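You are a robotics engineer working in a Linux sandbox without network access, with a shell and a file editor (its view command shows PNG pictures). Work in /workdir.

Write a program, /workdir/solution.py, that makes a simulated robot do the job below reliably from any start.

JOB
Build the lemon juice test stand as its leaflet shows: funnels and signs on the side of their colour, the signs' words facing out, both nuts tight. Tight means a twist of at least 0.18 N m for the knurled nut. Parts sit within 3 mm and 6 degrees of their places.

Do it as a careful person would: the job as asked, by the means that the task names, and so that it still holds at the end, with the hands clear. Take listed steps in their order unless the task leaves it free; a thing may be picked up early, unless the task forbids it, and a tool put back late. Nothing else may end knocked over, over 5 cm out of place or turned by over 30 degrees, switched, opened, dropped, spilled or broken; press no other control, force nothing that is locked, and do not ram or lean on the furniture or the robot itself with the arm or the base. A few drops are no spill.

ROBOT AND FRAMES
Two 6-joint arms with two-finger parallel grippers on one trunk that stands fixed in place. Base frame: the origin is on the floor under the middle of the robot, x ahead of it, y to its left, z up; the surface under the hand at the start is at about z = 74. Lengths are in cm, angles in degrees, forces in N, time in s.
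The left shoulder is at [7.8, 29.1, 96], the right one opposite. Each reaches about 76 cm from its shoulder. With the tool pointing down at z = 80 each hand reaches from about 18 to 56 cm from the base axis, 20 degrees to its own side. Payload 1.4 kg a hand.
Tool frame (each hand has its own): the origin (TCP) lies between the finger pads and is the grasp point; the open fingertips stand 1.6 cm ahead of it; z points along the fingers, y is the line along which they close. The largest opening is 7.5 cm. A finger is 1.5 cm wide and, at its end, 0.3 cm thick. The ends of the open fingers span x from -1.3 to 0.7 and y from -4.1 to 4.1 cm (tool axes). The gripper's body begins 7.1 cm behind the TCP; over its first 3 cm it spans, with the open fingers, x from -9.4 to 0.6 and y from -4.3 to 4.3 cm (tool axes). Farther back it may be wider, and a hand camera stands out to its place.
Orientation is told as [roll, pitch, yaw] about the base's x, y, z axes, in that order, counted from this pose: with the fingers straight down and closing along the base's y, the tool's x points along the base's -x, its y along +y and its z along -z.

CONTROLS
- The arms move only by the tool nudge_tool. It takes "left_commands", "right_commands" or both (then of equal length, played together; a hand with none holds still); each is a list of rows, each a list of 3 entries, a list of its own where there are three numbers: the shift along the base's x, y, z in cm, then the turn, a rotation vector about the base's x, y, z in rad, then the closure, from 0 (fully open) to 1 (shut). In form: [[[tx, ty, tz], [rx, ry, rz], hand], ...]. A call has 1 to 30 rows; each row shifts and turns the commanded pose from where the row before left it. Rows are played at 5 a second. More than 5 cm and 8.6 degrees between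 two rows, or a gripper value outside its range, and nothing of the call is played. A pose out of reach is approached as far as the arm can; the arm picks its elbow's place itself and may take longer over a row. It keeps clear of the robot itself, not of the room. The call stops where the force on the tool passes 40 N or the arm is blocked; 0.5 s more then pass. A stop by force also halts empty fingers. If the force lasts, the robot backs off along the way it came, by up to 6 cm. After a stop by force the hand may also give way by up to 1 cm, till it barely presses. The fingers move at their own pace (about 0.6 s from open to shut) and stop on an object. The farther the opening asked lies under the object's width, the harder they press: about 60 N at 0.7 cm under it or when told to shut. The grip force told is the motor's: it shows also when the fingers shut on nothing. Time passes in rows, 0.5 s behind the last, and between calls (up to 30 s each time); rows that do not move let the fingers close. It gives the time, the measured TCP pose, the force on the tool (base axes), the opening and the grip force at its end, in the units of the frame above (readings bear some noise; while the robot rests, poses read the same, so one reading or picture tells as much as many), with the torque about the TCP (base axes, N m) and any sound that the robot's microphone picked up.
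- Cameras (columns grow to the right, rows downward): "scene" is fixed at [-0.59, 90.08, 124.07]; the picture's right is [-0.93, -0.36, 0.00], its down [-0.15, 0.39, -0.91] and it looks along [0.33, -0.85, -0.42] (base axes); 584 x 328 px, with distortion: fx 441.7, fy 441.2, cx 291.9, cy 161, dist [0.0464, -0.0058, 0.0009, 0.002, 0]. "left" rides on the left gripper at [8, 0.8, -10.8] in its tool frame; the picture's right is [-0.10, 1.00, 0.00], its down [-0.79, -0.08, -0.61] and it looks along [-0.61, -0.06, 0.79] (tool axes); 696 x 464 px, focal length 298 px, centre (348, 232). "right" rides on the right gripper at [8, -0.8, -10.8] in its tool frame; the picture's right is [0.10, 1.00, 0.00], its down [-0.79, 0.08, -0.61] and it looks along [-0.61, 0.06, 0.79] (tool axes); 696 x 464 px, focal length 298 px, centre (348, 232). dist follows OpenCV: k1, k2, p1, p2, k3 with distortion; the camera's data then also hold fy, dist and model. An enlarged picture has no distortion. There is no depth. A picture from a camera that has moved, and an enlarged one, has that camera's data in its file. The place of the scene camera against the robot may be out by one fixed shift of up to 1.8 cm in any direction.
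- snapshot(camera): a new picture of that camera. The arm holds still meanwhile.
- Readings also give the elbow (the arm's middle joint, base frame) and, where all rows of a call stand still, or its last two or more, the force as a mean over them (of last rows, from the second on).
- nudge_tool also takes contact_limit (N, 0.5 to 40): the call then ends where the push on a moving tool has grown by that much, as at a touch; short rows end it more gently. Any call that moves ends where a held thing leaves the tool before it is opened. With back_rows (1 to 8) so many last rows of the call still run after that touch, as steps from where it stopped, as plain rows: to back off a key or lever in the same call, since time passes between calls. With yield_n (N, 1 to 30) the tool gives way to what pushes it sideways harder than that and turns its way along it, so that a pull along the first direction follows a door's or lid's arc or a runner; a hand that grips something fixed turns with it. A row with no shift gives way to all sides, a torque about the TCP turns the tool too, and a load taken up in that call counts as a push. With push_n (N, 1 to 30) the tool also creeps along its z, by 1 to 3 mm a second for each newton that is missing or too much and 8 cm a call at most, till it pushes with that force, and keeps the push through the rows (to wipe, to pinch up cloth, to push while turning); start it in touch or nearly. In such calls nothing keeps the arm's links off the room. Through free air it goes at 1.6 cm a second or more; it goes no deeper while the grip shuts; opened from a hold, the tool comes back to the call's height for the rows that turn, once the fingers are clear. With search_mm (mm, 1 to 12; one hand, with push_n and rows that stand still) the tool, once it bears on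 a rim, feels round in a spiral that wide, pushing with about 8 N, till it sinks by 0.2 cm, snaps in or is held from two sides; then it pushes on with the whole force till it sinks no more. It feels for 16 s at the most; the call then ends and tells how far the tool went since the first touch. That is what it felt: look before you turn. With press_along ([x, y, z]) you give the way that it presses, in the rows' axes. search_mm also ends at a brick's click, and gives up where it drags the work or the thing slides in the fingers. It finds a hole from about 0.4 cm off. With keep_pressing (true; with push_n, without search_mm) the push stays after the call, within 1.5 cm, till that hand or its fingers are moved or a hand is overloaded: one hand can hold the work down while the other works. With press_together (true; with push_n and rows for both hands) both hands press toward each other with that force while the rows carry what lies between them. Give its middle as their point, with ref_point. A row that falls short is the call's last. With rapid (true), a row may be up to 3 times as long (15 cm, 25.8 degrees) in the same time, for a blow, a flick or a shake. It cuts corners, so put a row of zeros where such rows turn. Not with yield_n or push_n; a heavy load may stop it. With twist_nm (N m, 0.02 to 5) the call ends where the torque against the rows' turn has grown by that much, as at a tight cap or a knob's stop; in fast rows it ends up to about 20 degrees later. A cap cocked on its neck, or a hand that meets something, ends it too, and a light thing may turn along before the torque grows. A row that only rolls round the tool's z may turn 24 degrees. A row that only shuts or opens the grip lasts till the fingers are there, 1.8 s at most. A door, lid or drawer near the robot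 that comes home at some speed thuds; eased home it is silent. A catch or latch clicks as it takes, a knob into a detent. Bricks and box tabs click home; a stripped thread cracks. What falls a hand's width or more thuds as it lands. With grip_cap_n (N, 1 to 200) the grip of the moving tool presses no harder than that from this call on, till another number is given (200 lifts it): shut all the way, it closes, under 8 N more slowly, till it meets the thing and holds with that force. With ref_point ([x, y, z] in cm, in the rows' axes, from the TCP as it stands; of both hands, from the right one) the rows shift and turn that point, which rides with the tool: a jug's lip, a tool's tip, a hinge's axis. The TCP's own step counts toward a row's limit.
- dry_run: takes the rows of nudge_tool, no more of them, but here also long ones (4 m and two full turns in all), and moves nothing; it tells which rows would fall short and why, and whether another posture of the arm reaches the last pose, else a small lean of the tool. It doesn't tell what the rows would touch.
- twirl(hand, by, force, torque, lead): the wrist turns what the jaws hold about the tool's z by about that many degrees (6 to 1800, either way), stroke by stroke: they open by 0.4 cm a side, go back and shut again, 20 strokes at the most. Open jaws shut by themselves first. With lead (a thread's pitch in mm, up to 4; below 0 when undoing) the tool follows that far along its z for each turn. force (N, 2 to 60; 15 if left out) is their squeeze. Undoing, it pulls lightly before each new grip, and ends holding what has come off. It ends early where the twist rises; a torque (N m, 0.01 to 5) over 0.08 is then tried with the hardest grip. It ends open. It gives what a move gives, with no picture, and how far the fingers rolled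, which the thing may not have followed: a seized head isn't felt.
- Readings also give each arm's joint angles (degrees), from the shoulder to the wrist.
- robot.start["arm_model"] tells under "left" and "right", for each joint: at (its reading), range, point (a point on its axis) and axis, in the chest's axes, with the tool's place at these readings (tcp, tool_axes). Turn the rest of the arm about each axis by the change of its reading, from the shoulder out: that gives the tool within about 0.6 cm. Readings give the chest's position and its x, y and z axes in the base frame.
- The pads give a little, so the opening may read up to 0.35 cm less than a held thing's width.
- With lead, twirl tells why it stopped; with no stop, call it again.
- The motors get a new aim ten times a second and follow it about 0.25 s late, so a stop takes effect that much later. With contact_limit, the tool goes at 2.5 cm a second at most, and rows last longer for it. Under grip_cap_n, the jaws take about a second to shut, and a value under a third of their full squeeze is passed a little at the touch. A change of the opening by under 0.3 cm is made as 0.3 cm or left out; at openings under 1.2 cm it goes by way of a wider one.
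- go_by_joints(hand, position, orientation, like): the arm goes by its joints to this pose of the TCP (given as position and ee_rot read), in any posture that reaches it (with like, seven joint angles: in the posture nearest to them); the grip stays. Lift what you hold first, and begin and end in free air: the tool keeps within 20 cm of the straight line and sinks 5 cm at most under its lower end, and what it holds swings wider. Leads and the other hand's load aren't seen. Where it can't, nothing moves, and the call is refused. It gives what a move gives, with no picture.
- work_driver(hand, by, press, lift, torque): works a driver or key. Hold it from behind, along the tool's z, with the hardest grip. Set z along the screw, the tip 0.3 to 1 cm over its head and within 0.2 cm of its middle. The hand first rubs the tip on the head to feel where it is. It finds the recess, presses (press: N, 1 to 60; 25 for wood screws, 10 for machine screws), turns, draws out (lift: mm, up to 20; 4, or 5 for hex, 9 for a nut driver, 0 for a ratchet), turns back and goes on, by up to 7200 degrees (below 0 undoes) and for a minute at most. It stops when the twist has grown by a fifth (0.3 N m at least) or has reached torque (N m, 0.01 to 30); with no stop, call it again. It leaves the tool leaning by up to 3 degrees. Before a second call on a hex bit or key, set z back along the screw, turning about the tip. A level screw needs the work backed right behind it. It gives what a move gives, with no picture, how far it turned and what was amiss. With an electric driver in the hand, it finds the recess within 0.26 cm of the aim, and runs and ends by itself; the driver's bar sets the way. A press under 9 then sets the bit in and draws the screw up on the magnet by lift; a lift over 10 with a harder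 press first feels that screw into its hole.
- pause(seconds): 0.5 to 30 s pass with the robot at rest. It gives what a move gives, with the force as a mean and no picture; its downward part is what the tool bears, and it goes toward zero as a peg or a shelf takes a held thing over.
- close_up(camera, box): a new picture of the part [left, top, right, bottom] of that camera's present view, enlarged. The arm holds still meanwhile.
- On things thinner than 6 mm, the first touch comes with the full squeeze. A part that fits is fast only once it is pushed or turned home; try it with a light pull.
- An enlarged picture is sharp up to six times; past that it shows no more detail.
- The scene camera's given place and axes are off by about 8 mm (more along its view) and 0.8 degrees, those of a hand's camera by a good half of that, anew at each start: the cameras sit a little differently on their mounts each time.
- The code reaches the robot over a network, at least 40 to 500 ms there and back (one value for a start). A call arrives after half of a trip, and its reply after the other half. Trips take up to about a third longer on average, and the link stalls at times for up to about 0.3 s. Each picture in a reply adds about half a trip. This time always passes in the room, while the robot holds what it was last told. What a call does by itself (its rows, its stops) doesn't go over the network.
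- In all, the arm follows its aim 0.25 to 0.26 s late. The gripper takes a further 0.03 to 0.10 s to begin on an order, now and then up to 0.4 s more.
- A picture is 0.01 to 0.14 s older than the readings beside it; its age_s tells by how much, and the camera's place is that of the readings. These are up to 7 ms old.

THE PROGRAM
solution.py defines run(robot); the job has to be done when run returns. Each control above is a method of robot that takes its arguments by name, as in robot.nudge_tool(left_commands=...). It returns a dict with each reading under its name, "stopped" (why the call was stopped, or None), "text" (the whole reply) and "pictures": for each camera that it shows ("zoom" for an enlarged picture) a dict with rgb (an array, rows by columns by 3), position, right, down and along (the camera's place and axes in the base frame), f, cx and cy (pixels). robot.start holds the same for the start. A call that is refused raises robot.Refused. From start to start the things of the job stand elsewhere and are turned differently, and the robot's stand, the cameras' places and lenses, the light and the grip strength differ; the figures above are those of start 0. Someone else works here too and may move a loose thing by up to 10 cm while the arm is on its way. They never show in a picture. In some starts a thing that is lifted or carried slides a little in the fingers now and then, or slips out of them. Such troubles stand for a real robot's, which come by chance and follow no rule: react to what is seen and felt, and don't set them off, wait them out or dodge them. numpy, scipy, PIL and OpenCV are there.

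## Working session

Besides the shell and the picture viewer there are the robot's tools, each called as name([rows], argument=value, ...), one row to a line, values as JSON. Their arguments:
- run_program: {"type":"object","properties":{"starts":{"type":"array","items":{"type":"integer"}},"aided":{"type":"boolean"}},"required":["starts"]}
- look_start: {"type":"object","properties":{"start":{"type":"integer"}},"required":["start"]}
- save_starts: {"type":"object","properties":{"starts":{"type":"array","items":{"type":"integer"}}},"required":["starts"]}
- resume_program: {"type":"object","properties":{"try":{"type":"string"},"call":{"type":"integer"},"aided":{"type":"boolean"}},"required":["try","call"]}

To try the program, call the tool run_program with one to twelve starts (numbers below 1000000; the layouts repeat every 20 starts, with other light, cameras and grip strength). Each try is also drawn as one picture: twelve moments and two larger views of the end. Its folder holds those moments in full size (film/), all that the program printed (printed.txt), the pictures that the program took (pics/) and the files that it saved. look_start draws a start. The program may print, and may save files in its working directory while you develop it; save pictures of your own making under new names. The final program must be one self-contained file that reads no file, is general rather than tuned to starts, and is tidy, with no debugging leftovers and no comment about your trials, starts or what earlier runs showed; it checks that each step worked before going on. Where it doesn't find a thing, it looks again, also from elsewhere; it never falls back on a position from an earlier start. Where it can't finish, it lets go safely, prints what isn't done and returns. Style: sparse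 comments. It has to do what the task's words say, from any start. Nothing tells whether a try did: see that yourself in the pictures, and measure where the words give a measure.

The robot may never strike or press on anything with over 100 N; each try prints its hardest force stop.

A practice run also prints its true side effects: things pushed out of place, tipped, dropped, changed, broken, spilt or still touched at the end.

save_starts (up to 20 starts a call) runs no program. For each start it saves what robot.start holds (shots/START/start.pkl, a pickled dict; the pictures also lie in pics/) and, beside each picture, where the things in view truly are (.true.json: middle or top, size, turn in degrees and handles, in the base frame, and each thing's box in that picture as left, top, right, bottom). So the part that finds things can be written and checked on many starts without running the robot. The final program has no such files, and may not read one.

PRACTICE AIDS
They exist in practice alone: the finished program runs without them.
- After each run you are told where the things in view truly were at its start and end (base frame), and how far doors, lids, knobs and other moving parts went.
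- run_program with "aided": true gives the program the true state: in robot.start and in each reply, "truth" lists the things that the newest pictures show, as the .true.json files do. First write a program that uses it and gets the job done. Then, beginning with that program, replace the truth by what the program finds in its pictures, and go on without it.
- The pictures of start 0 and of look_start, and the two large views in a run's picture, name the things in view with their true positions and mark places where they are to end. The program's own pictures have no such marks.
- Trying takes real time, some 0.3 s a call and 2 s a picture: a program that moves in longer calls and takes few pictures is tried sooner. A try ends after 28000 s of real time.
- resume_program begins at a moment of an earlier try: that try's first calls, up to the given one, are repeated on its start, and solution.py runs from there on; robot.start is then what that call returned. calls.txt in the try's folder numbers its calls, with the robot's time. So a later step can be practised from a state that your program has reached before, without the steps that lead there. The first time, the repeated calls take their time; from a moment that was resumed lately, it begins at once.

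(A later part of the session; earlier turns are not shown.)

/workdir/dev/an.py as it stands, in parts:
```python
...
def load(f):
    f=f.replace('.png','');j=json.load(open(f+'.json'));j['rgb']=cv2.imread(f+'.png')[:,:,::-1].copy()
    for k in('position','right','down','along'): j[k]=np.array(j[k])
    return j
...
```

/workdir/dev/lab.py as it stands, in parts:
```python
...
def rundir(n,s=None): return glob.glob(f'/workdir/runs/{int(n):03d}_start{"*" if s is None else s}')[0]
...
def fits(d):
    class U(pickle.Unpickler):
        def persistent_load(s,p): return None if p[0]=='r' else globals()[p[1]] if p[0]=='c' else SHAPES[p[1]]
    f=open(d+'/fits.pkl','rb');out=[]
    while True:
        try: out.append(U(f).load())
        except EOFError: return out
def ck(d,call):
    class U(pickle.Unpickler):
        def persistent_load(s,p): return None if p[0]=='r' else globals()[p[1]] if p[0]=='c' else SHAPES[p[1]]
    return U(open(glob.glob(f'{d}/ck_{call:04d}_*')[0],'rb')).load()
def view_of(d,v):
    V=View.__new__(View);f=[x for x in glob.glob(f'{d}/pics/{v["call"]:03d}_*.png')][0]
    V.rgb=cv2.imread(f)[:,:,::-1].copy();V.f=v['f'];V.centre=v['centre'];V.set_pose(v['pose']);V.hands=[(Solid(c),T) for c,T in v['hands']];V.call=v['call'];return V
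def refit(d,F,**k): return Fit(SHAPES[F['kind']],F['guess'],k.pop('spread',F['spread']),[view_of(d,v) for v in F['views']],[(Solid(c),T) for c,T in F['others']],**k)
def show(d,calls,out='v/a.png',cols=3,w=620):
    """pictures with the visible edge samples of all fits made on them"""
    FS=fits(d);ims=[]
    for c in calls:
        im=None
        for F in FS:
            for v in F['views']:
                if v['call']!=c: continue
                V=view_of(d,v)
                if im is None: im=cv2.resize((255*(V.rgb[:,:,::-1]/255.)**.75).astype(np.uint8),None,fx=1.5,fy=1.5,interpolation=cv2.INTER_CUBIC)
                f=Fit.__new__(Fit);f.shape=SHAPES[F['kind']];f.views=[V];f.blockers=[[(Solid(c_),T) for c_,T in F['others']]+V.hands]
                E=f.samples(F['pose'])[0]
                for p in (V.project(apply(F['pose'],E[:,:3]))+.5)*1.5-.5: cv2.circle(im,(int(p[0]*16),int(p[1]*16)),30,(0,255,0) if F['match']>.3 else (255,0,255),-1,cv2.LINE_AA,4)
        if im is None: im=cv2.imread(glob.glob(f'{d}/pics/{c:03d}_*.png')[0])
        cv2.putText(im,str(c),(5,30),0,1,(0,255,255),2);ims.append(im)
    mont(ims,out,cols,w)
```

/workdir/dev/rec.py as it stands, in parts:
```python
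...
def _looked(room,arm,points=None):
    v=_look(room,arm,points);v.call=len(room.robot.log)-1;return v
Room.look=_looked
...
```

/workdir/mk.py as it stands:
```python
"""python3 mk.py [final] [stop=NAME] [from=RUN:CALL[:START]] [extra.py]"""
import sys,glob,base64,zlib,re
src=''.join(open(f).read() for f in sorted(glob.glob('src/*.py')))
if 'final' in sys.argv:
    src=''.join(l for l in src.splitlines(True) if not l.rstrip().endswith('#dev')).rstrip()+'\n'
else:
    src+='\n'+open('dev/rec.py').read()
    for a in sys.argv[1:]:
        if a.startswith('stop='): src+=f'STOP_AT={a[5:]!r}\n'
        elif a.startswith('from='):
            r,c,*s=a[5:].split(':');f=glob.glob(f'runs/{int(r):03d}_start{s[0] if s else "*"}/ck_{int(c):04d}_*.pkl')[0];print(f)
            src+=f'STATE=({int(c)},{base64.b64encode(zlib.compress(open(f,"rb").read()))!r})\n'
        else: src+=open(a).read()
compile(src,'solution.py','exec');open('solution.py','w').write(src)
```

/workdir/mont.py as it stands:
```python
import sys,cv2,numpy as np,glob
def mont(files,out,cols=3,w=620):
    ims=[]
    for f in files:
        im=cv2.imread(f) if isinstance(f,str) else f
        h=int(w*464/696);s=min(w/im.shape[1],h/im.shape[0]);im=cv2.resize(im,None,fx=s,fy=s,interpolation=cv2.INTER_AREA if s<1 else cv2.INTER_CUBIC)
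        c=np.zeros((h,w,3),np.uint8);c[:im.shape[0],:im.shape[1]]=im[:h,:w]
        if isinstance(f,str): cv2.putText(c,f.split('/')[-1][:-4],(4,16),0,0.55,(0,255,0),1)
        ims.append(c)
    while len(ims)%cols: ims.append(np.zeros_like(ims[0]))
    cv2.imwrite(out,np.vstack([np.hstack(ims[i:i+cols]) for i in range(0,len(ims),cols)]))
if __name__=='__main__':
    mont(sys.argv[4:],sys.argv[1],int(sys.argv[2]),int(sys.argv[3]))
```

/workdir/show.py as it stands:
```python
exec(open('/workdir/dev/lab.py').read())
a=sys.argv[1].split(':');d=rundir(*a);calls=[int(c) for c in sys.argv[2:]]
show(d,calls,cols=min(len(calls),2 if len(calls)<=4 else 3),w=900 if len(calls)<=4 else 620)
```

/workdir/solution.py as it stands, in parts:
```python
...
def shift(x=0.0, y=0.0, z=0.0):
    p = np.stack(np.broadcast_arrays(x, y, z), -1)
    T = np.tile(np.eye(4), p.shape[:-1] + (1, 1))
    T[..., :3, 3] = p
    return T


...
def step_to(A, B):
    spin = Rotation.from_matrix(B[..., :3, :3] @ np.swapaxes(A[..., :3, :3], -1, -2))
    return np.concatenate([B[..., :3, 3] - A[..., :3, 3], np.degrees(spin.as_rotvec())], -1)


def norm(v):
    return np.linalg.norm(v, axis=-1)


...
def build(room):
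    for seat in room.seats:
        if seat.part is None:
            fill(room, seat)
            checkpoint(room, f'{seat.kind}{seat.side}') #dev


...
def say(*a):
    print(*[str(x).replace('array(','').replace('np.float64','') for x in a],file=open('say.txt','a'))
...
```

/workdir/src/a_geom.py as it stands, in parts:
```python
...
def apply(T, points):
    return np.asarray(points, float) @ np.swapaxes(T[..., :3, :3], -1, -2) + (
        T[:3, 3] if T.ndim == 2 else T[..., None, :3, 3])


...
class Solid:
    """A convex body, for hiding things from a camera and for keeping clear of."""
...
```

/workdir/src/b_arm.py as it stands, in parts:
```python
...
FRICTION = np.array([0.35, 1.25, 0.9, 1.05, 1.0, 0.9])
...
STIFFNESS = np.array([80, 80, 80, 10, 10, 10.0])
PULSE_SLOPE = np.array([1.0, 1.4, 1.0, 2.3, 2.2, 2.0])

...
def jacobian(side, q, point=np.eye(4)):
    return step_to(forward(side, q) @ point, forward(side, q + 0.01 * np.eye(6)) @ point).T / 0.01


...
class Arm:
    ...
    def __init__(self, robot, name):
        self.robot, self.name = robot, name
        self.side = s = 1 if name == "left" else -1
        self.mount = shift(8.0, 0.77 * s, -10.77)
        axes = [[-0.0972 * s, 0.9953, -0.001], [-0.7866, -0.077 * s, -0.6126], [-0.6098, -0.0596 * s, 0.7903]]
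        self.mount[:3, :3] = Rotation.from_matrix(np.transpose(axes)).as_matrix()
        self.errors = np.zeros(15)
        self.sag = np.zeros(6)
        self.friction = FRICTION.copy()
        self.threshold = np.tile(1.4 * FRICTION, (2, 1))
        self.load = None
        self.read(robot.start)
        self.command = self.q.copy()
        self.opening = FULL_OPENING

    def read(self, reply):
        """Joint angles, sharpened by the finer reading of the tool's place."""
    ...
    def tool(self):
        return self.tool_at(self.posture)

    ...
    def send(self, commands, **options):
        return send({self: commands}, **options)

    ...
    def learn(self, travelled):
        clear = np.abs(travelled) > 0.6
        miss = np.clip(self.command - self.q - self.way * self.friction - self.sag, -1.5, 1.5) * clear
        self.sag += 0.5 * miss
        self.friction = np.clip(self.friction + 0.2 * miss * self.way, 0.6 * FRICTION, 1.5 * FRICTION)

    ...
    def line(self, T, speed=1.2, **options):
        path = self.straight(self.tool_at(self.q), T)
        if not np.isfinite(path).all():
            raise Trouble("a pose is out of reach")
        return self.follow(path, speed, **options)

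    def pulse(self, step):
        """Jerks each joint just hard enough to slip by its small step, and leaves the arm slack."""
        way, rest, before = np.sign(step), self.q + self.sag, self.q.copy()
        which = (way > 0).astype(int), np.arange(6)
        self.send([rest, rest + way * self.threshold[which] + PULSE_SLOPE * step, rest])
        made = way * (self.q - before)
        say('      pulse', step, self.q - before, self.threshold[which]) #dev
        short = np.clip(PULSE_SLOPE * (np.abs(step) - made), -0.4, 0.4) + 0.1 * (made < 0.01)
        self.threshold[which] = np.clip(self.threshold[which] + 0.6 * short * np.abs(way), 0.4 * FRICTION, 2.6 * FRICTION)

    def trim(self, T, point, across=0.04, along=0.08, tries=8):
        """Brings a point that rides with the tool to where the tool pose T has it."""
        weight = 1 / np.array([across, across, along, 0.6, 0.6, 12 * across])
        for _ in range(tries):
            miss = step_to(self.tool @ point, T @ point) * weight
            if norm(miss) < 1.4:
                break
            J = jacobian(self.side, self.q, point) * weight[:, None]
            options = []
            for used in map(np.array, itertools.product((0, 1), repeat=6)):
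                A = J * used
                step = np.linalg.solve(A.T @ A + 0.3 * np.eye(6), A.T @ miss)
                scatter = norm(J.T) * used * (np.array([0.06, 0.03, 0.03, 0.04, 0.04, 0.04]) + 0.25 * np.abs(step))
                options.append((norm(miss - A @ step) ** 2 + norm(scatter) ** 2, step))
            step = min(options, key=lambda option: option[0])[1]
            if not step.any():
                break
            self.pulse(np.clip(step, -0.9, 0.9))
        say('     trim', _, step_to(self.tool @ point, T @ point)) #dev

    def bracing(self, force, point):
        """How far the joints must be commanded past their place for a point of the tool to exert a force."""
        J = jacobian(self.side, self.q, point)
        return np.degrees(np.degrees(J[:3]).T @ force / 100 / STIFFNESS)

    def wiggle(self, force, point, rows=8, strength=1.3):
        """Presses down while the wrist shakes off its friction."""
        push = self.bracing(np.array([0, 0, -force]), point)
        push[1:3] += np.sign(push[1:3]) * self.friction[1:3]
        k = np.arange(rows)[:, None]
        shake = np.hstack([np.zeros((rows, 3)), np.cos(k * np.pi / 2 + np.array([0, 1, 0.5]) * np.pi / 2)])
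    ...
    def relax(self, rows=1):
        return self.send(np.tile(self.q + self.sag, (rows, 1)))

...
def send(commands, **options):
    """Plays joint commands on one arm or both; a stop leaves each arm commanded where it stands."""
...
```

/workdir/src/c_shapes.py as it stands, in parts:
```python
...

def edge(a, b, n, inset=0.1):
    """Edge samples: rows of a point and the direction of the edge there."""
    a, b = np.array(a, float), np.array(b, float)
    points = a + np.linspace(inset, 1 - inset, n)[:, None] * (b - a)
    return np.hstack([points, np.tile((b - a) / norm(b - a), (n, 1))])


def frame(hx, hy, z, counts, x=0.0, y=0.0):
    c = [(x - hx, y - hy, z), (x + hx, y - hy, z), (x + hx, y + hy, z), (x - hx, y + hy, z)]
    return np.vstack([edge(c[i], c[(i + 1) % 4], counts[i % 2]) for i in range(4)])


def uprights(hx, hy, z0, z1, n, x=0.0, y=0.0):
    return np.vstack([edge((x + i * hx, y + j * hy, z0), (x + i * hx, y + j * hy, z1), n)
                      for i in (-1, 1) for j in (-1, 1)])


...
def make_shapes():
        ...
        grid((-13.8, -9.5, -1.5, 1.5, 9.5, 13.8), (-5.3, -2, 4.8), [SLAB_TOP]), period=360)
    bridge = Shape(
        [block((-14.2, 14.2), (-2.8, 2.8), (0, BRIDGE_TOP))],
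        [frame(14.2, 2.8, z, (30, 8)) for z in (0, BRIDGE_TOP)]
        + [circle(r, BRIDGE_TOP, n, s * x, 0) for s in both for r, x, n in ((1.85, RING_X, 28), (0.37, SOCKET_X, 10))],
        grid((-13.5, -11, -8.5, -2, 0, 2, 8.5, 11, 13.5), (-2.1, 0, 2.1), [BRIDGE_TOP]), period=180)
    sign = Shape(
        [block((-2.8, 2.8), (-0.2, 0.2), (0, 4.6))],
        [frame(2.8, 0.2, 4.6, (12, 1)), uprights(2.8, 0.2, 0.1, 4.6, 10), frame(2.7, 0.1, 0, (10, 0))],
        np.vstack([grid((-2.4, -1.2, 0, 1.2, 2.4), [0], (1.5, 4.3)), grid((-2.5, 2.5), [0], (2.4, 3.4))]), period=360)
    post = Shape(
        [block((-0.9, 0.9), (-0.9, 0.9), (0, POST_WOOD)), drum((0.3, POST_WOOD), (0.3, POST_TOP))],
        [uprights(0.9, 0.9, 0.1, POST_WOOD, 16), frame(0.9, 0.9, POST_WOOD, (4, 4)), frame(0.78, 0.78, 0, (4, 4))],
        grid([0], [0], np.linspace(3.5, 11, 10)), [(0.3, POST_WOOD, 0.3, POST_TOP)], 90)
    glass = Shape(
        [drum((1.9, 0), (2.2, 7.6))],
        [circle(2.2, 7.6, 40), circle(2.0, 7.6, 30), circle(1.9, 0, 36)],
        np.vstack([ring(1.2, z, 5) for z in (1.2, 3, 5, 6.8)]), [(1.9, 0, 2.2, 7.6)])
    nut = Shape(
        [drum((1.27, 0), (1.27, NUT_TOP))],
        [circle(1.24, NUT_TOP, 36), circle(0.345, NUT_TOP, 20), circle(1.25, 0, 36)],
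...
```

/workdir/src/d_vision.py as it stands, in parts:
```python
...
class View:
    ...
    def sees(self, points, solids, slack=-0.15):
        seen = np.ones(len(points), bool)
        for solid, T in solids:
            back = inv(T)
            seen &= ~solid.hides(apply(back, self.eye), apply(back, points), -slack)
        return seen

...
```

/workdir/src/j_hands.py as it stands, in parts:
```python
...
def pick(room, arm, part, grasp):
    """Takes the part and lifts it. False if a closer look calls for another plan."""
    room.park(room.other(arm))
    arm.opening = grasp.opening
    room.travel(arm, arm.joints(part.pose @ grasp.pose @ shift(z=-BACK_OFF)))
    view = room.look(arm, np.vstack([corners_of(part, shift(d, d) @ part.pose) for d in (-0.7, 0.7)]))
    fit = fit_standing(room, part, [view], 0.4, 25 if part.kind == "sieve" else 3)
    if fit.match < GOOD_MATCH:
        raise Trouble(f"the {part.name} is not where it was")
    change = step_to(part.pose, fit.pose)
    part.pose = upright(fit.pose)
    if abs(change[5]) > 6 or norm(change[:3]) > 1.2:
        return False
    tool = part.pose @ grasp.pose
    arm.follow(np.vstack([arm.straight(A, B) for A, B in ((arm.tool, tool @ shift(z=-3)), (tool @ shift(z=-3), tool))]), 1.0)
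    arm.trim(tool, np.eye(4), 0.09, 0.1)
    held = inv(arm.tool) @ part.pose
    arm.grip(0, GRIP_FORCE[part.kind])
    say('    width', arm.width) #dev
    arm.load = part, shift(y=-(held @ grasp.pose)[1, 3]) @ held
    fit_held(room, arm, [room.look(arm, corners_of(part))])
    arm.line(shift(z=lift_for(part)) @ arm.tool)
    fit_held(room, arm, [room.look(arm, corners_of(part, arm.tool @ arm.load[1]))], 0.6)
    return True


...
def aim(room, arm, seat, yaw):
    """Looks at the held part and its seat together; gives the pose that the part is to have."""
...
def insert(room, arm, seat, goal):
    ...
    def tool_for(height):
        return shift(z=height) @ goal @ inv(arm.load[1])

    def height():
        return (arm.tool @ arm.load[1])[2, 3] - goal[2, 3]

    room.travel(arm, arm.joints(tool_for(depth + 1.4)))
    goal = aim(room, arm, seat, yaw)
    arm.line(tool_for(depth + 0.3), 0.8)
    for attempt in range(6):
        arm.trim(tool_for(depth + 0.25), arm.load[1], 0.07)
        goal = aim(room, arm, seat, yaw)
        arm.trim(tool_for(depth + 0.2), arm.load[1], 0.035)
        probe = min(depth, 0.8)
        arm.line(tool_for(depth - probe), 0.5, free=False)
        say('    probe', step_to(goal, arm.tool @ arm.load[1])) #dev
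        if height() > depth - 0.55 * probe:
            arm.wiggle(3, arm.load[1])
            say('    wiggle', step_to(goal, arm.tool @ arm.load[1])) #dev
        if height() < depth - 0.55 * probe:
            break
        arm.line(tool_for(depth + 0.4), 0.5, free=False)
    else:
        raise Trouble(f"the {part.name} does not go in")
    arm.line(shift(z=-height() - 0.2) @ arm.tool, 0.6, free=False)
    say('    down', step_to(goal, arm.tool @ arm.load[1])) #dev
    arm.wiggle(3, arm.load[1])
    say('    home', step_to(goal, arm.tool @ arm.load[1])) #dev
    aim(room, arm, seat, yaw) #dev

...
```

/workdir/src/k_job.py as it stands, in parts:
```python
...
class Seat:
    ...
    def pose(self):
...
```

View /workdir/v/a.png

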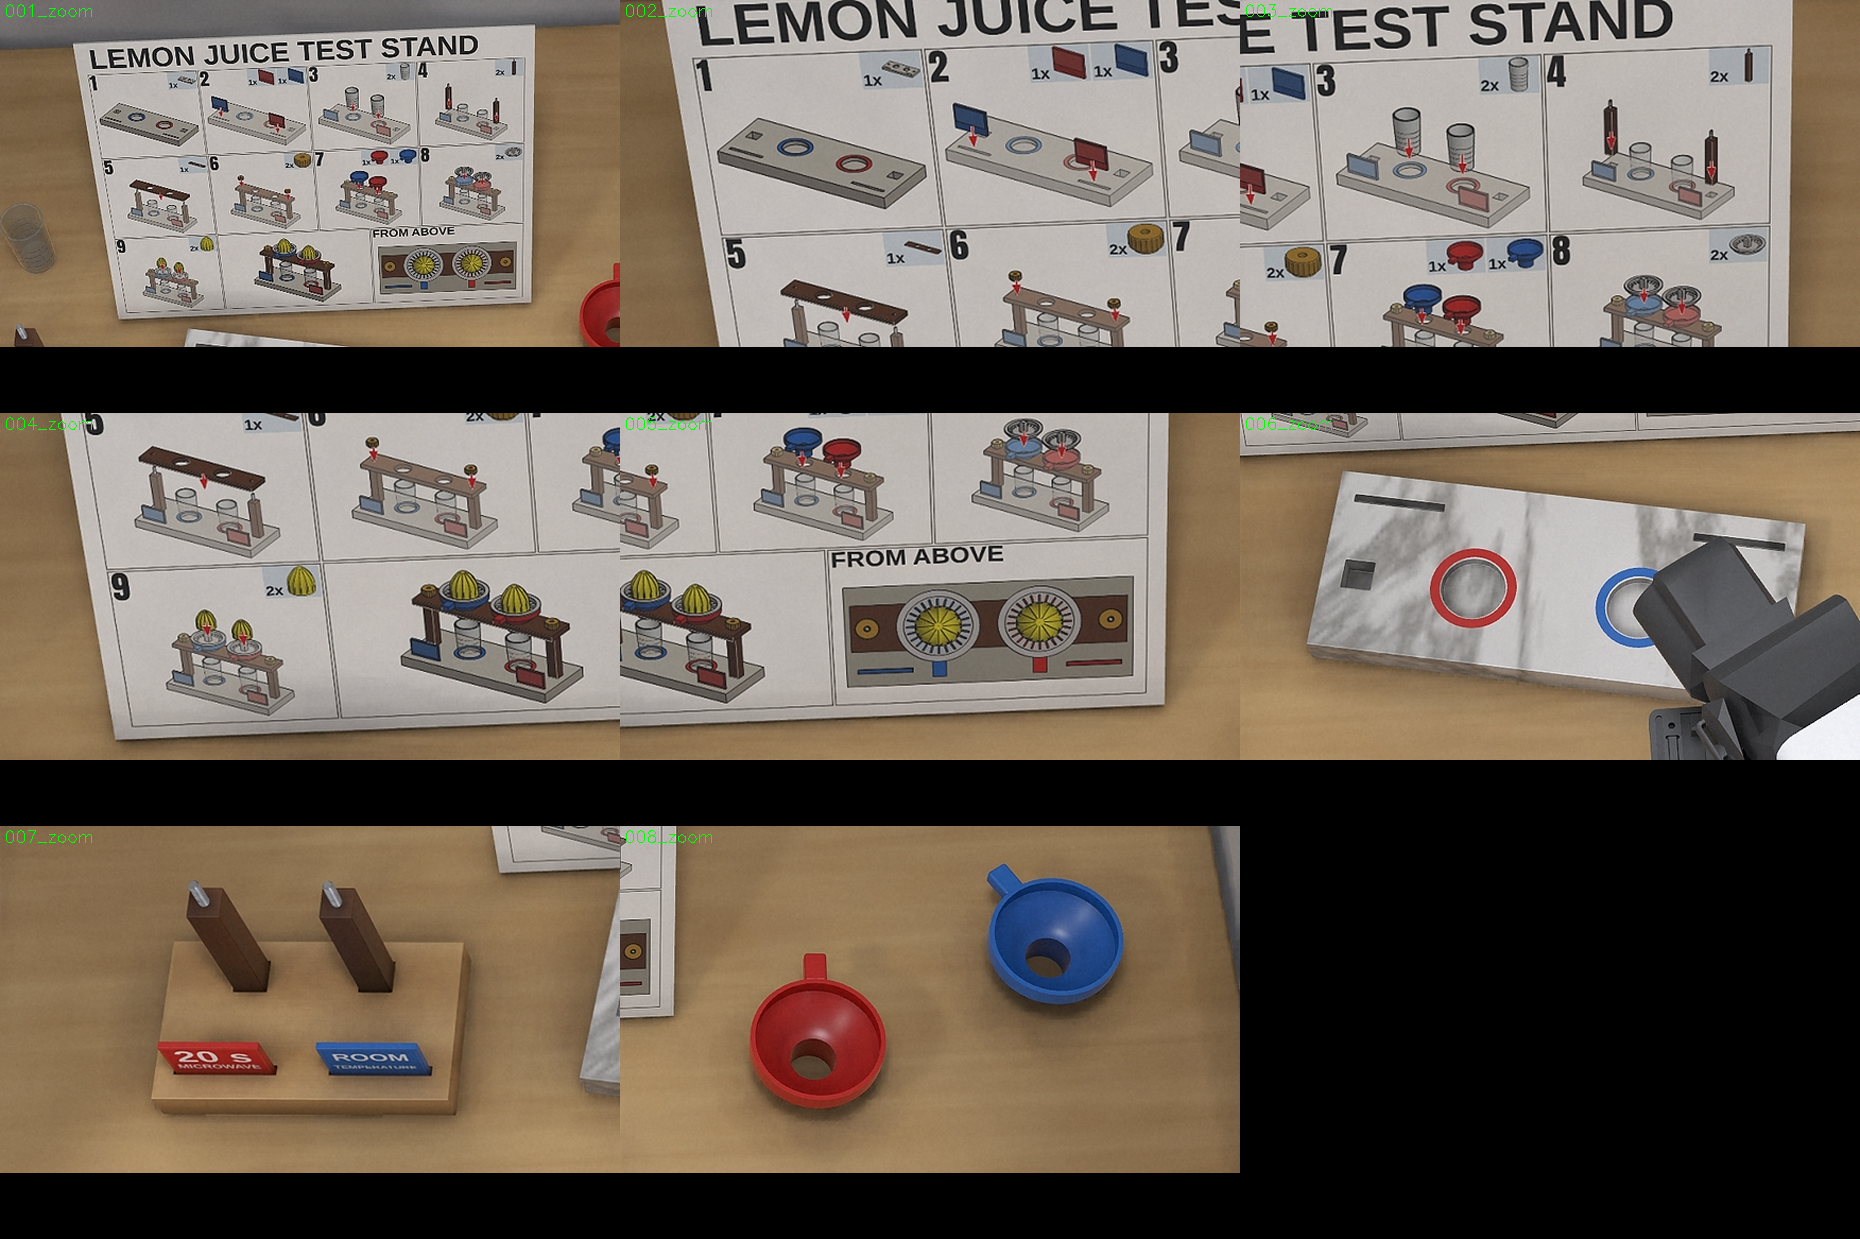

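```bash
cd /workdir && ls runs/019_start0/pics | grep png | tr '\n' ' '; sed -n '60,72p' runs/019_start0/calls.txt | cut -c1-150
```

```text
000_left.png 000_right.png 000_scene.png 002_left.png 003_right.png 006_left.png 007_right.png 011_left.png 013_left.png 016_left.png 018_left.png 021_left.png 023_left.png 026_left.png 035_right.png 037_right.png 042_right.png 044_right.png 047_right.png 050_right.png 052_right.png 056_left.png 057_right.png 060_left.png 061_right.png 063_left.png 064_right.png 068_zoom.png 081_zoom.png 083_zoom.png 087_left.png 088_zoom.png 100_left.png 101_zoom.png 60 156.9 s nudge_tool
61 158.2 s nudge_tool
62 159.4 s nudge_tool
63 159.6 s close_up
64 161.9 s nudge_tool
65 162.1 s close_up
66 169.1 s nudge_tool
67 175.8 s nudge_tool
68 176.0 s snapshot
69 176.3 s close_up
70 178.4 s nudge_tool
71 179.7 s nudge_tool
72 181.1 s nudge_tool
```

```bash
cd /workdir && python3 - <<'EOF'
s=open('dev/rec.py').read()
s=s.replace("v.call=len(room.robot.log)-1;return v","v.call=len(room.robot.log)-1;cv2.imwrite(f'p{v.call}.png',v.rgb[:,:,::-1]);return v")
open('dev/rec.py','w').write(s)
s=open('dev/lab.py').read()
s=s.replace("""f=[x for x in glob.glob(f'{d}/pics/{v["call"]:03d}_*.png')][0]""","""f=f'{d}/p{v["call"]}.png'""").replace("glob.glob(f'{d}/pics/{c:03d}_*.png')[0]","f'{d}/p{c}.png'")
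open('dev/lab.py','w').write(s)
import glob,shutil
d='runs/019_start0'
calls=[int(l.split()[0]) for l in open(d+'/calls.txt') if 'snapshot' in l or 'close_up' in l]
for c,f in zip(calls,sorted(glob.glob(d+'/pics/*.png'))[3:]): shutil.copy(f,f'{d}/p{c}.png')
EOF
python3 show.py 19 68 69 79 80
```

```text
(no output)
```

View /workdir/v/a.png

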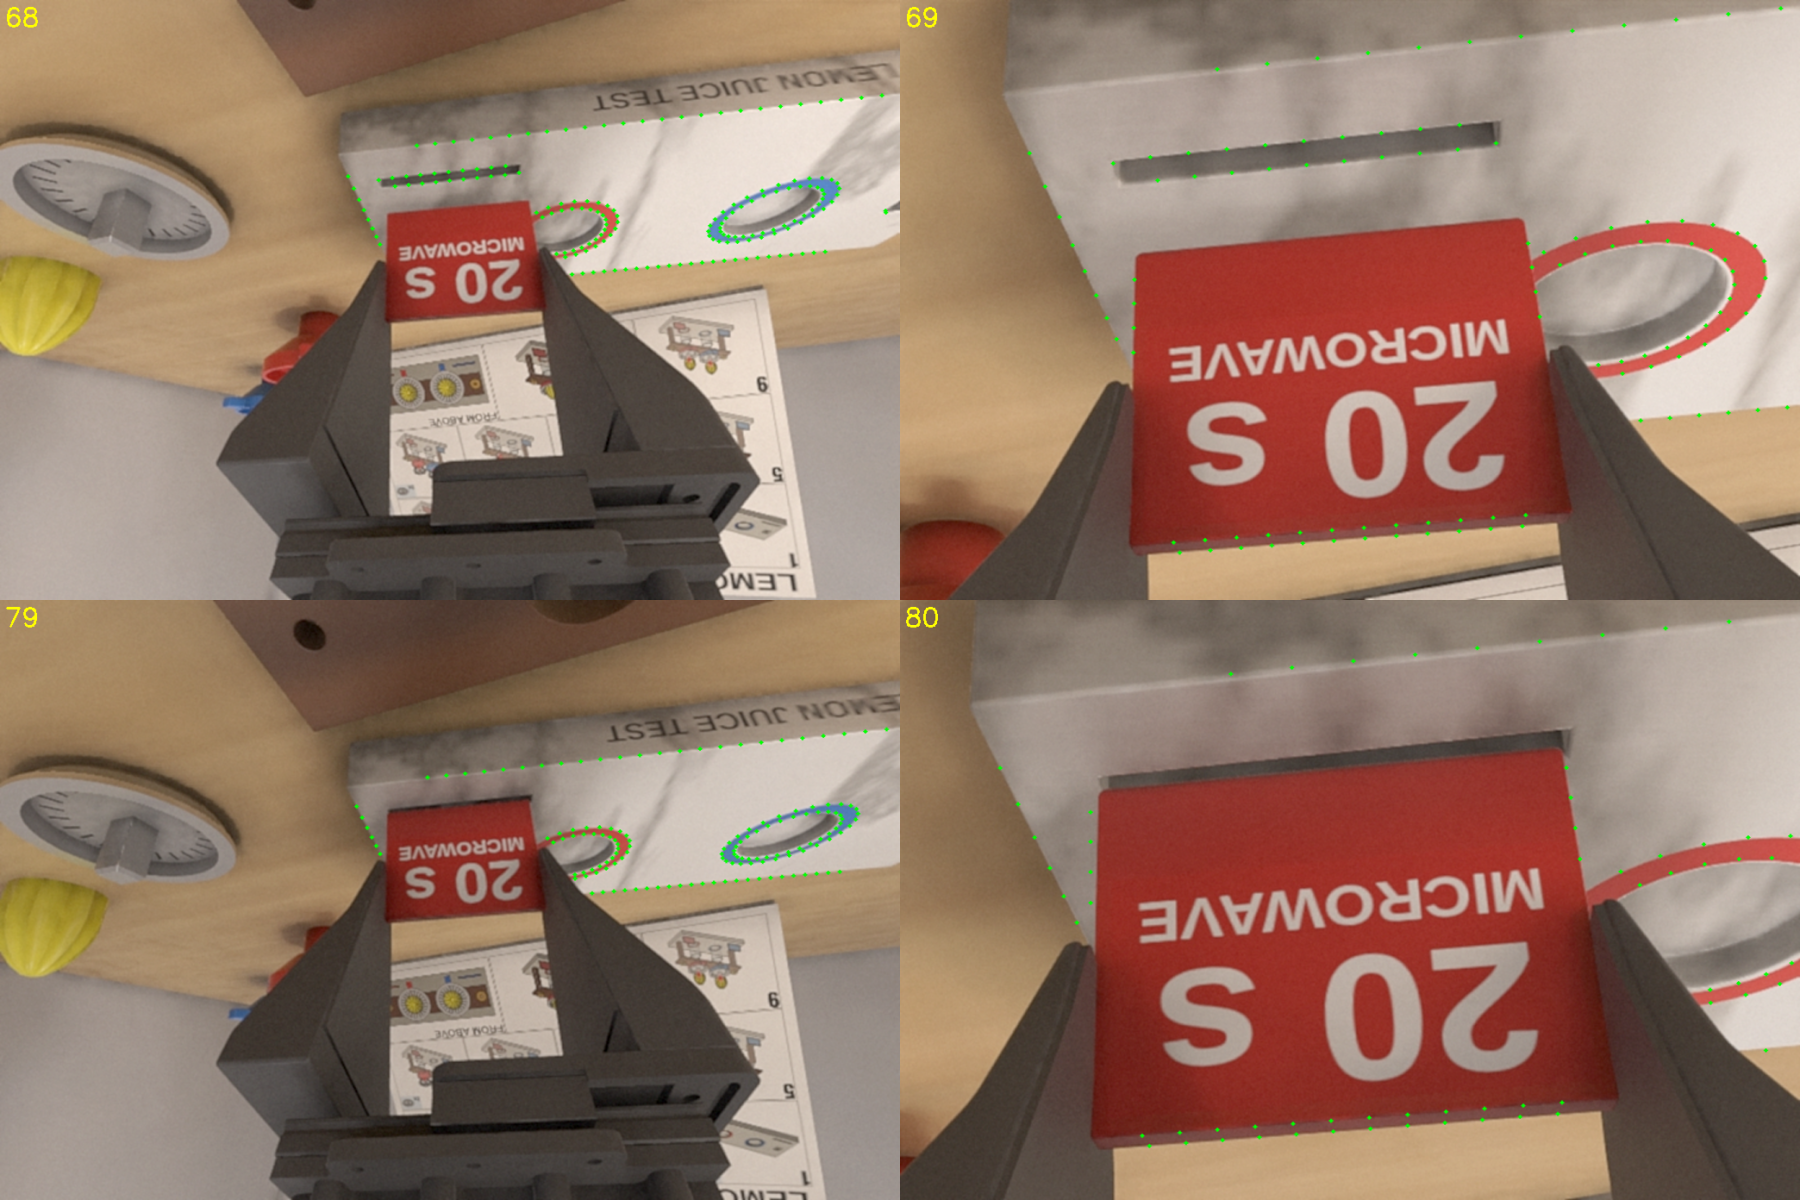

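```bash
cd /workdir && python3 - <<'EOF'
exec(open('/workdir/dev/lab.py').read())
d=rundir(19);F=fits(d)[-1];V=view_of(d,F['views'][0]);print(V.eye)
P=apply(F['pose'],np.array([[14,-6,2.2],[10.8,-4.46,2.2]]))
for c,T in F['others']+F['views'][0]['hands']:
    s=V.sees(P,[(Solid(c),T)],-.1)
    if not s.all(): print(s,apply(T,c).mean(0),np.ptp(c,axis=0))
print([(p.name,p.pose[:2,3]) for p in ck(d,49).parts])
EOF
```

```text
[24.27 -3.31 86.13]
[ True False] [36.54 -5.96 79.05] [5.6 0.4 4.6]
[('slab', array([42.72,  4.17])), ('bridge', array([29.59,  4.63])), ('red funnel', array([ 52.91, -21.77])), ('blue funnel', array([ 66.08, -36.23])), ('cone', array([ 39.34, -32.8 ])), ('cone', array([20.01,  0.87])), ('rack', array([48.45, 32.77])), ('red sign', array([44.5 , 36.47])), ('blue sign', array([46.22, 27.84])), ('post', array([50.35, 36.82])), ('post', array([51.75, 29.76])), ('sieve', array([ 29.12, -34.34])), ('sieve', array([ 35.11, -20.9 ])), ('nut', array([34.06, 23.42])), ('nut', array([22.41,  7.92])), ('glass', array([26.33, 44.3 ])), ('glass', array([25.73, 35.17]))]
```

```bash
cd /workdir && python3 - <<'EOF'
import re
s=open('src/b_arm.py').read()
a=s.index('    def pulse(self, step):');b=s.index('    def bracing(')
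s=s[:a]+'''    def pulse(self, step):
        """Jerks each joint of the wrist just hard enough to slip by its small step."""
        way, before = np.sign(step), self.q.copy()
        rest = np.where(way, self.q + self.sag + step / 2, self.command)
        which = (way > 0).astype(int), np.arange(6)
        self.send([rest, rest + way * self.threshold[which] + PULSE_SLOPE * step, rest])
        made = way * (self.q - before)
        say('      pulse', step[3:], self.q - before, self.threshold[which][3:]) #dev
        short = np.clip(PULSE_SLOPE * (np.abs(step) - made), -0.5, 0.5) + 0.1 * (made < 0.02)
        self.threshold[which] = np.clip(self.threshold[which] + 0.6 * short * np.abs(way), 0.6, 2.8)

    def steps_to(self, goal, point, tolerance):
        """Steps of the shoulder and the wrist that bring a point riding with the tool to the goal."""
        weight = 1 / np.array([tolerance, tolerance, 0.01, 2.0, 2.0, 15 * tolerance])
        J = jacobian(self.side, self.q, point) * weight[:, None]
        miss = step_to(self.tool @ point, goal) * weight
        options = []
        for wrist in itertools.product((0, 1), repeat=3):
            A = J * (0, 1, 0, *wrist)
            step = np.linalg.solve(A.T @ A + 0.01 * np.eye(6), A.T @ miss)
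            options.append((norm(miss - A @ step) ** 2 + 1.0 * sum(wrist), step))
        return min(options, key=lambda option: option[0])[1]

    def trim(self, goal, point, tolerance=0.035, tries=7):
        """Sets the wrist so that the shoulder alone would bring the point to the goal."""
        self.relax()
        for _ in range(tries):
            step = self.steps_to(goal, point, tolerance) * [0, 0, 0, 1, 1, 1]
            if not step.any():
                break
            self.pulse(np.clip(step, -0.9, 0.9))
        say('     trim', _, step_to(self.tool @ point, goal)) #dev

    def sink(self, depth, point):
        """Lowers by the shoulder alone; with the other joints at rest, friction can't bend the path."""
        angle = -depth / jacobian(self.side, self.q, point)[2, 1]
        lead = self.q[1] + self.sag[1] + np.sign(angle) * self.friction[1]
        commands = np.tile(self.command, (5, 1))
        commands[:, 1] = lead + angle * np.linspace(0, 1, 5)
        return self.send(commands)

'''+s[b:]
s=s.replace("PULSE_SLOPE = np.array([1.0, 1.4, 1.0, 2.3, 2.2, 2.0])","PULSE_SLOPE = 1.8")
s=s.replace("np.tile(1.4 * FRICTION, (2, 1))","np.full((2, 6), 1.5)")
s=s.replace("        self.sag += 0.5 * miss\n","        self.sag[1:] += 0.4 * miss[1:]\n")
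open('src/b_arm.py','w').write(s)

s=open('src/c_shapes.py').read()
s=s.replace('''def edge(a, b, n, inset=0.1):''','''def edge(a, b, n, inset=0.1):''').replace('''    points = a + np.linspace(inset, 1 - inset, n)''','''    inset = min(inset, 0.5 / norm(b - a))
    points = a + np.linspace(inset, 1 - inset, n)''')
s=s.replace("[frame(2.8, 0.2, 4.6, (12, 1)), uprights(2.8, 0.2, 0.1, 4.6, 10), frame(2.7, 0.1, 0, (10, 0))]","[frame(2.8, 0.18, 4.58, (12, 0)), uprights(2.8, 0.15, 0.1, 4.6, 14), frame(2.8, 0.2, 0.08, (12, 0))]")
s=s.replace("frame(0.78, 0.78, 0, (4, 4))]","frame(0.9, 0.9, 0.1, (5, 5))]")
open('src/c_shapes.py','w').write(s)

s=open('src/j_hands.py').read()
s=s.replace('''    arm.trim(tool, np.eye(4), 0.09, 0.1)
''','''    say('    came', step_to(arm.tool, tool)) #dev
    arm.trim(tool, np.eye(4), 0.08, 4)
    if abs(arm.tool[2, 3] - tool[2, 3]) > 0.12:
        arm.sink(arm.tool[2, 3] - tool[2, 3], np.eye(4))
        say('    sank', step_to(arm.tool, tool)) #dev
''')
a=s.index('    arm.line(tool_for(depth + 0.3), 0.8)');b=s.index("        say('    probe'")
s=s[:a]+'''    arm.line(tool_for(depth + 0.35), 0.8)
    for attempt in range(5):
        say('    came', step_to(goal, arm.tool @ arm.load[1])) #dev
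        arm.trim(shift(z=depth) @ goal, arm.load[1], 0.07, 3)
        goal = aim(room, arm, seat, yaw)
        arm.trim(shift(z=depth - 0.05) @ goal, arm.load[1])
        probe = min(depth, 0.6)
        arm.sink(height() - depth + probe, arm.load[1])
'''+s[b:]
s=s.replace("arm.line(tool_for(depth + 0.4), 0.5, free=False)","arm.line(tool_for(depth + 0.5), 0.5, free=False)")
open('src/j_hands.py','w').write(s)
EOF
python3 - <<'EOF'
exec(open('/workdir/dev/lab.py').read().replace("def ck(","def ck("))
d=rundir(19);r=ck(d,65)
for a in r.arms: print(a.sag,a.friction)
for F in fits(d):
    if F['kind']=='sign': f=refit(d,F);print(F['views'][0]['call'],f.match,f.count,step_to(F['guess'],f.pose),f.doubt)
EOF
python3 mk.py stop=post-1 from=19:49; cat >> solution.py <<'EOF'
def resumed(room):
    for a in room.arms: a.threshold[:]=1.5;a.sag[0]=0
    build(room)
EOF
```

```text
[ 0.07 -0.2  -0.13  0.01  0.15  0.21] [0.45 1.25 1.01 1.23 1.23 1.05]
[ 0.18 -0.26 -0.23  0.14  0.09  0.08] [0.52 1.32 1.14 1.07 1.03 0.99]
52 0.9363538121456066 46 [ 0.23  0.04 -0.05  0.14  0.03 -0.32] [0.04 0.01 0.02 0.28 0.38 0.62]
63 0.949874037179029 47 [ 0.03  0.04  0.1   0.22 -0.04 -0.07] [0.06 0.02 0.02 0.31 1.   0.6 ]
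65 0.9617386234239308 48 [-0.02 -0.    0.03  0.03 -0.02 -0.05] [0.02 0.01 0.02 0.22 0.39 0.36]
69 0.9563769280867769 48 [-0.02  0.    0.03  0.07  0.22 -0.07] [0.03 0.01 0.02 0.24 0.44 0.41]
80 0.7494016494322645 48 [-0.31  0.03  0.04  0.46  3.47 -0.13] [0.04 0.01 0.02 0.27 0.58 0.44]
runs/019_start0/ck_0049_survey.pkl
```

resume_program(try="019_start0", call=49)

```text
start 0: the program ran to its end; ended at 219 s after 62 calls; force stops 0; side effects: none; picture: runs/020_start0/film.png
truly, at the start (base frame, cm): marble slab middle [44.0, 4.0, 75.1], turned -101.0 degrees; funnel bridge middle [30.9, 4.5, 74.6], turned -90.0 degrees; square post middle [52.0, 36.6, 81.4], turned -79.0 degrees; test glass middle [27.8, 44.2, 77.8], turned -43.0 degrees; blue sign middle [47.8, 27.7, 77.7], turned -79.0 degrees; blue funnel middle [66.7, -37.2, 76.7], turned -74.0 degrees; pip sieve middle [36.3, -21.1, 75.6], turned 177.0 degrees; reamer cone middle [21.5, 0.7, 76.7], turned 163.0 degrees; square post middle [53.3, 29.5, 81.4], turned -79.0 degrees; test glass middle [27.2, 35.1, 77.8], turned 159.0 degrees; red sign middle [46.1, 36.3, 77.7], turned -79.0 degrees; red funnel middle [53.4, -21.8, 76.7], turned -118.0 degrees; pip sieve middle [30.1, -34.3, 75.6], turned -23.0 degrees; reamer cone middle [40.6, -33.1, 76.7], turned -130.0 degrees; knurled nut middle [35.6, 23.3, 74.8], turned -103.0 degrees; knurled nut middle [23.8, 7.9, 74.8], turned 1.0 degrees
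truly, at the end (base frame, cm): marble slab middle [44.0, 4.0, 75.1], turned -101.0 degrees; funnel bridge middle [30.9, 4.5, 74.6], turned -90.0 degrees; square post middle [52.0, 36.6, 81.4], turned -79.0 degrees; test glass middle [27.8, 44.2, 77.8], turned -43.0 degrees; blue sign middle [41.7, 15.3, 77.5], turned -101.0 degrees; blue funnel middle [66.7, -37.2, 76.7], turned -74.0 degrees; pip sieve middle [36.3, -21.1, 75.6], turned 177.0 degrees; reamer cone middle [21.5, 0.7, 76.7], turned 163.0 degrees; square post middle [53.3, 29.5, 81.4], turned -79.0 degrees; test glass middle [27.2, 26.3, 77.8], turned 154.0 degrees; red sign middle [37.9, -5.9, 77.5], turned -101.0 degrees; red funnel middle [53.4, -21.8, 76.7], turned -118.0 degrees; pip sieve middle [30.1, -34.3, 75.6], turned -23.0 degrees; reamer cone middle [40.6, -33.1, 76.7], turned -130.0 degrees; knurled nut middle [35.6, 23.3, 74.8], turned -103.0 degrees; knurled nut middle [23.8, 7.9, 74.8], turned 1.0 degrees
ine 1638, in run
    if STATE: resumed(loads(zlib.decompress(base64.b64decode(STATE[1])),r))
              ~~~~~~~^^^^^^^^^^^^^^^^^^^^^^^^^^^^^^^^^^^^^^^^^^^^^^^^^^^^^^
  File "solution.py", line 1649, in resumed
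    build(room)
    ~~~~~^^^^^^
  File "solution.py", line 1565, in build
    fill(room, seat)
    ~~~~^^^^^^^^^^^^
  File "solution.py", line 1547, in fill
    if not pick(room, arm, part, grasp):
           ~~~~^^^^^^^^^^^^^^^^^^^^^^^^
  File "solution.py", line 1413, in pick
    raise Trouble(f"the {part.name} is not where it was")
<run_path>.Trouble: the glass is not where it was
```

```bash
cd /workdir && cut -c1-200 runs/020_start0/say.txt | head -75
```

```text
0 50 red sign 1 [('left', 28, [36.65, -5.7 ]))]
    see red sign 0.94 46 [ 0.23  0.   -0.05  0.12  0.03 -0.35] [0.04 0.01 0.02 0.28 0.38 0.62]
    came [ 0.14  0.12  0.03 -0.18 -0.    0.43]
      pulse [0.27 0.   0.  ] [-0.05 -0.04  0.02  0.1  -0.02 -0.02] [1.5 1.5 1.5]
      pulse [ 0.   -0.41  0.  ] [-0.02  0.01  0.02 -0.07 -0.14 -0.01] [1.5 1.5 1.5]
      pulse [ 0.   -0.34  0.  ] [-0.03 -0.01  0.01  0.   -0.25  0.03] [1.5 1.8 1.5]
     trim 3 [-0.1   0.04 -0.08 -0.57  0.19  0.36]
    width 5.79
    held red sign 0.95 39 [-0.12  0.03 -0.01 -0.18 -0.09  0.17] [0.06 0.02 0.02 0.31 1.11 0.63]
    held red sign 0.96 48 [ 0.02 -0.   -0.01 -0.01  0.27 -0.01] [0.02 0.01 0.02 0.22 0.38 0.36]
CK 61 held 139.7 35
    held red sign 0.95 48 [-0.    0.    0.01 -0.02  0.36  0.01] [0.03 0.01 0.02 0.25 0.43 0.41]
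    see slab 0.84 248 [ 0.   -0.35  0.25 -0.96 -0.21 -0.06] [0.02 0.01 0.01 0.09 0.11 0.12]
    came [ 0.17 -0.09  1.98 -0.71 -0.26  0.09]
      pulse [-0.29  0.19  0.  ] [ 0.06 -0.    0.02 -0.1   0.32  0.09] [1.5 1.5 1.5]
      pulse [-0.23  0.    0.  ] [-0.02 -0.   -0.03 -0.11 -0.07 -0.08] [1.7 1.9 1.5]
     trim 2 [-0.19  0.19 -0.76  1.02  0.18 -0.03]
    held red sign 0.96 48 [ 0.   -0.    0.01  0.01  0.12  0.04] [0.03 0.01 0.02 0.24 0.42 0.41]
    see slab 0.86 233 [ 0.02  0.02  0.02 -0.05  0.07 -0.18] [0.02 0.01 0.01 0.09 0.12 0.13]
      pulse [0.   0.18 0.  ] [ 0.04 -0.01 -0.01 -0.01  0.26  0.02] [1.83 1.37 1.5 ]
     trim 1 [-0.2   0.24 -0.77  1.13 -0.11 -0.11]
    probe [-0.06 -0.06  0.57 -0.11  0.72  0.07]
    down [ 0.08 -0.08  0.15 -0.11  0.66  0.19]
    home [-0.01 -0.15  0.1  -0.26  0.78  0.09]
    held red sign 0.97 30 [ 0.03  0.   -0.01 -0.01  0.47 -0.01] [0.06 0.02 0.02 0.3  0.97 0.46]
    see slab 0.87 182 [-0.08 -0.07 -0.13  0.05  0.24 -0.02] [0.02 0.01 0.01 0.09 0.11 0.17]
    see red sign 0.86 48 [ 0.01 -0.1   0.12 -0.49  0.2   0.78] [0.04 0.01 0.02 0.27 0.38 0.67]
    result [ 0.21 -0.08  0.4  -0.49  0.2   1.11]
CK 82 sign1 174.4 54
174.4 83 blue sign -1 [('left', 28, [40.52, 15.17]))]
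    see blue sign 0.95 48 [ 0.26 -0.01  0.07 -0.03  0.03 -0.2 ] [0.03 0.01 0.02 0.27 0.38 0.63]
    came [0.12 0.09 0.03 0.1  0.11 0.12]
     trim 0 [0.01 0.03 0.   0.01 0.21 0.05]
    width 5.9
    held blue sign 0.92 48 [ 0.03  0.    0.03  0.17  0.29 -0.05] [0.05 0.01 0.02 0.3  0.99 0.59]
    held blue sign 0.97 48 [ 0.    0.    0.   -0.02  0.05  0.02] [0.02 0.01 0.02 0.22 0.38 0.35]
CK 90 held 187.7 59
    held blue sign 0.76 48 [ 0.07 -0.   -0.15  0.02  2.81 -0.01] [0.03 0.01 0.02 0.27 0.5  0.42]
    see slab 0.83 266 [ 0.2   0.14 -0.02  0.44 -0.35  0.29] [0.02 0.01 0.01 0.07 0.11 0.1 ]
    came [-0.2   0.14  1.3  -0.14  0.37  0.13]
      pulse [-0.73  0.    0.  ] [ 0.08 -0.09 -0.   -0.51  0.02  0.05] [1.83 1.9  1.5 ]
     trim 1 [-0.07 -0.02 -0.25  0.48  0.24 -0.11]
    held blue sign 0.82 48 [-0.01  0.    0.02 -0.03  0.55 -0.  ] [0.03 0.01 0.02 0.25 0.48 0.43]
    see slab 0.84 224 [-0.03  0.06 -0.06  0.21 -0.14  0.27] [0.02 0.01 0.01 0.08 0.11 0.13]
      pulse [0.   0.26 0.  ] [-0.06 -0.03 -0.01  0.01  0.13 -0.08] [2.07 1.28 1.5 ]
     trim 1 [-0.16  0.09 -0.32  0.49 -0.35  0.18]
    probe [-0.07  0.02  0.67 -0.08  1.13 -0.18]
    down [-0.03 -0.05  0.13 -0.19  0.93 -0.22]
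    home [-0.   -0.02  0.1  -0.28  0.92 -0.13]
    held blue sign 0.95 30 [ 0.04  0.    0.11 -0.02 -0.58  0.02] [0.06 0.02 0.02 0.29 0.99 0.47]
    see slab 0.82 176 [ 0.04 -0.03 -0.13 -0.12  0.26 -0.29] [0.02 0.01 0.01 0.09 0.14 0.16]
    see blue sign 0.62 46 [-0.18  0.05 -0.04 -0.06 -0.14  0.37] [0.04 0.02 0.02 0.31 0.39 0.75]
    result [-0.22  0.06  0.16 -0.06 -0.14  0.52]
CK 109 sign-1 212.2 75
212.2 110 glass 1 [('left', 7, [42.92, -1.34]))]
    see glass 0.05 123 [-1.01  0.89  0.05 -0.09 -0.12  0.  ] [0.05 0.06 0.07 0.34 0.33 0.  ]
Traceback (most recent call last):
  File "solution.py", line 1638, in run
    if STATE: resumed(loads(zlib.decompress(base64.b64decode(STATE[1])),r))
              ~~~~~~~^^^^^^^^^^^^^^^^^^^^^^^^^^^^^^^^^^^^^^^^^^^^^^^^^^^^^^
  File "solution.py", line 1649, in resumed
    build(room)
    ~~~~~^^^^^^
  File "solution.py", line 1565, in build
    fill(room, seat)
    ~~~~^^^^^^^^^^^^
  File "solution.py", line 1547, in fill
    if not pick(room, arm, part, grasp):
           ~~~~^^^^^^^^^^^^^^^^^^^^^^^^
  File "solution.py", line 1413, in pick
    raise Trouble(f"the {part.name} is not where it was")
<run_path>.Trouble: the glass is not where it was
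```

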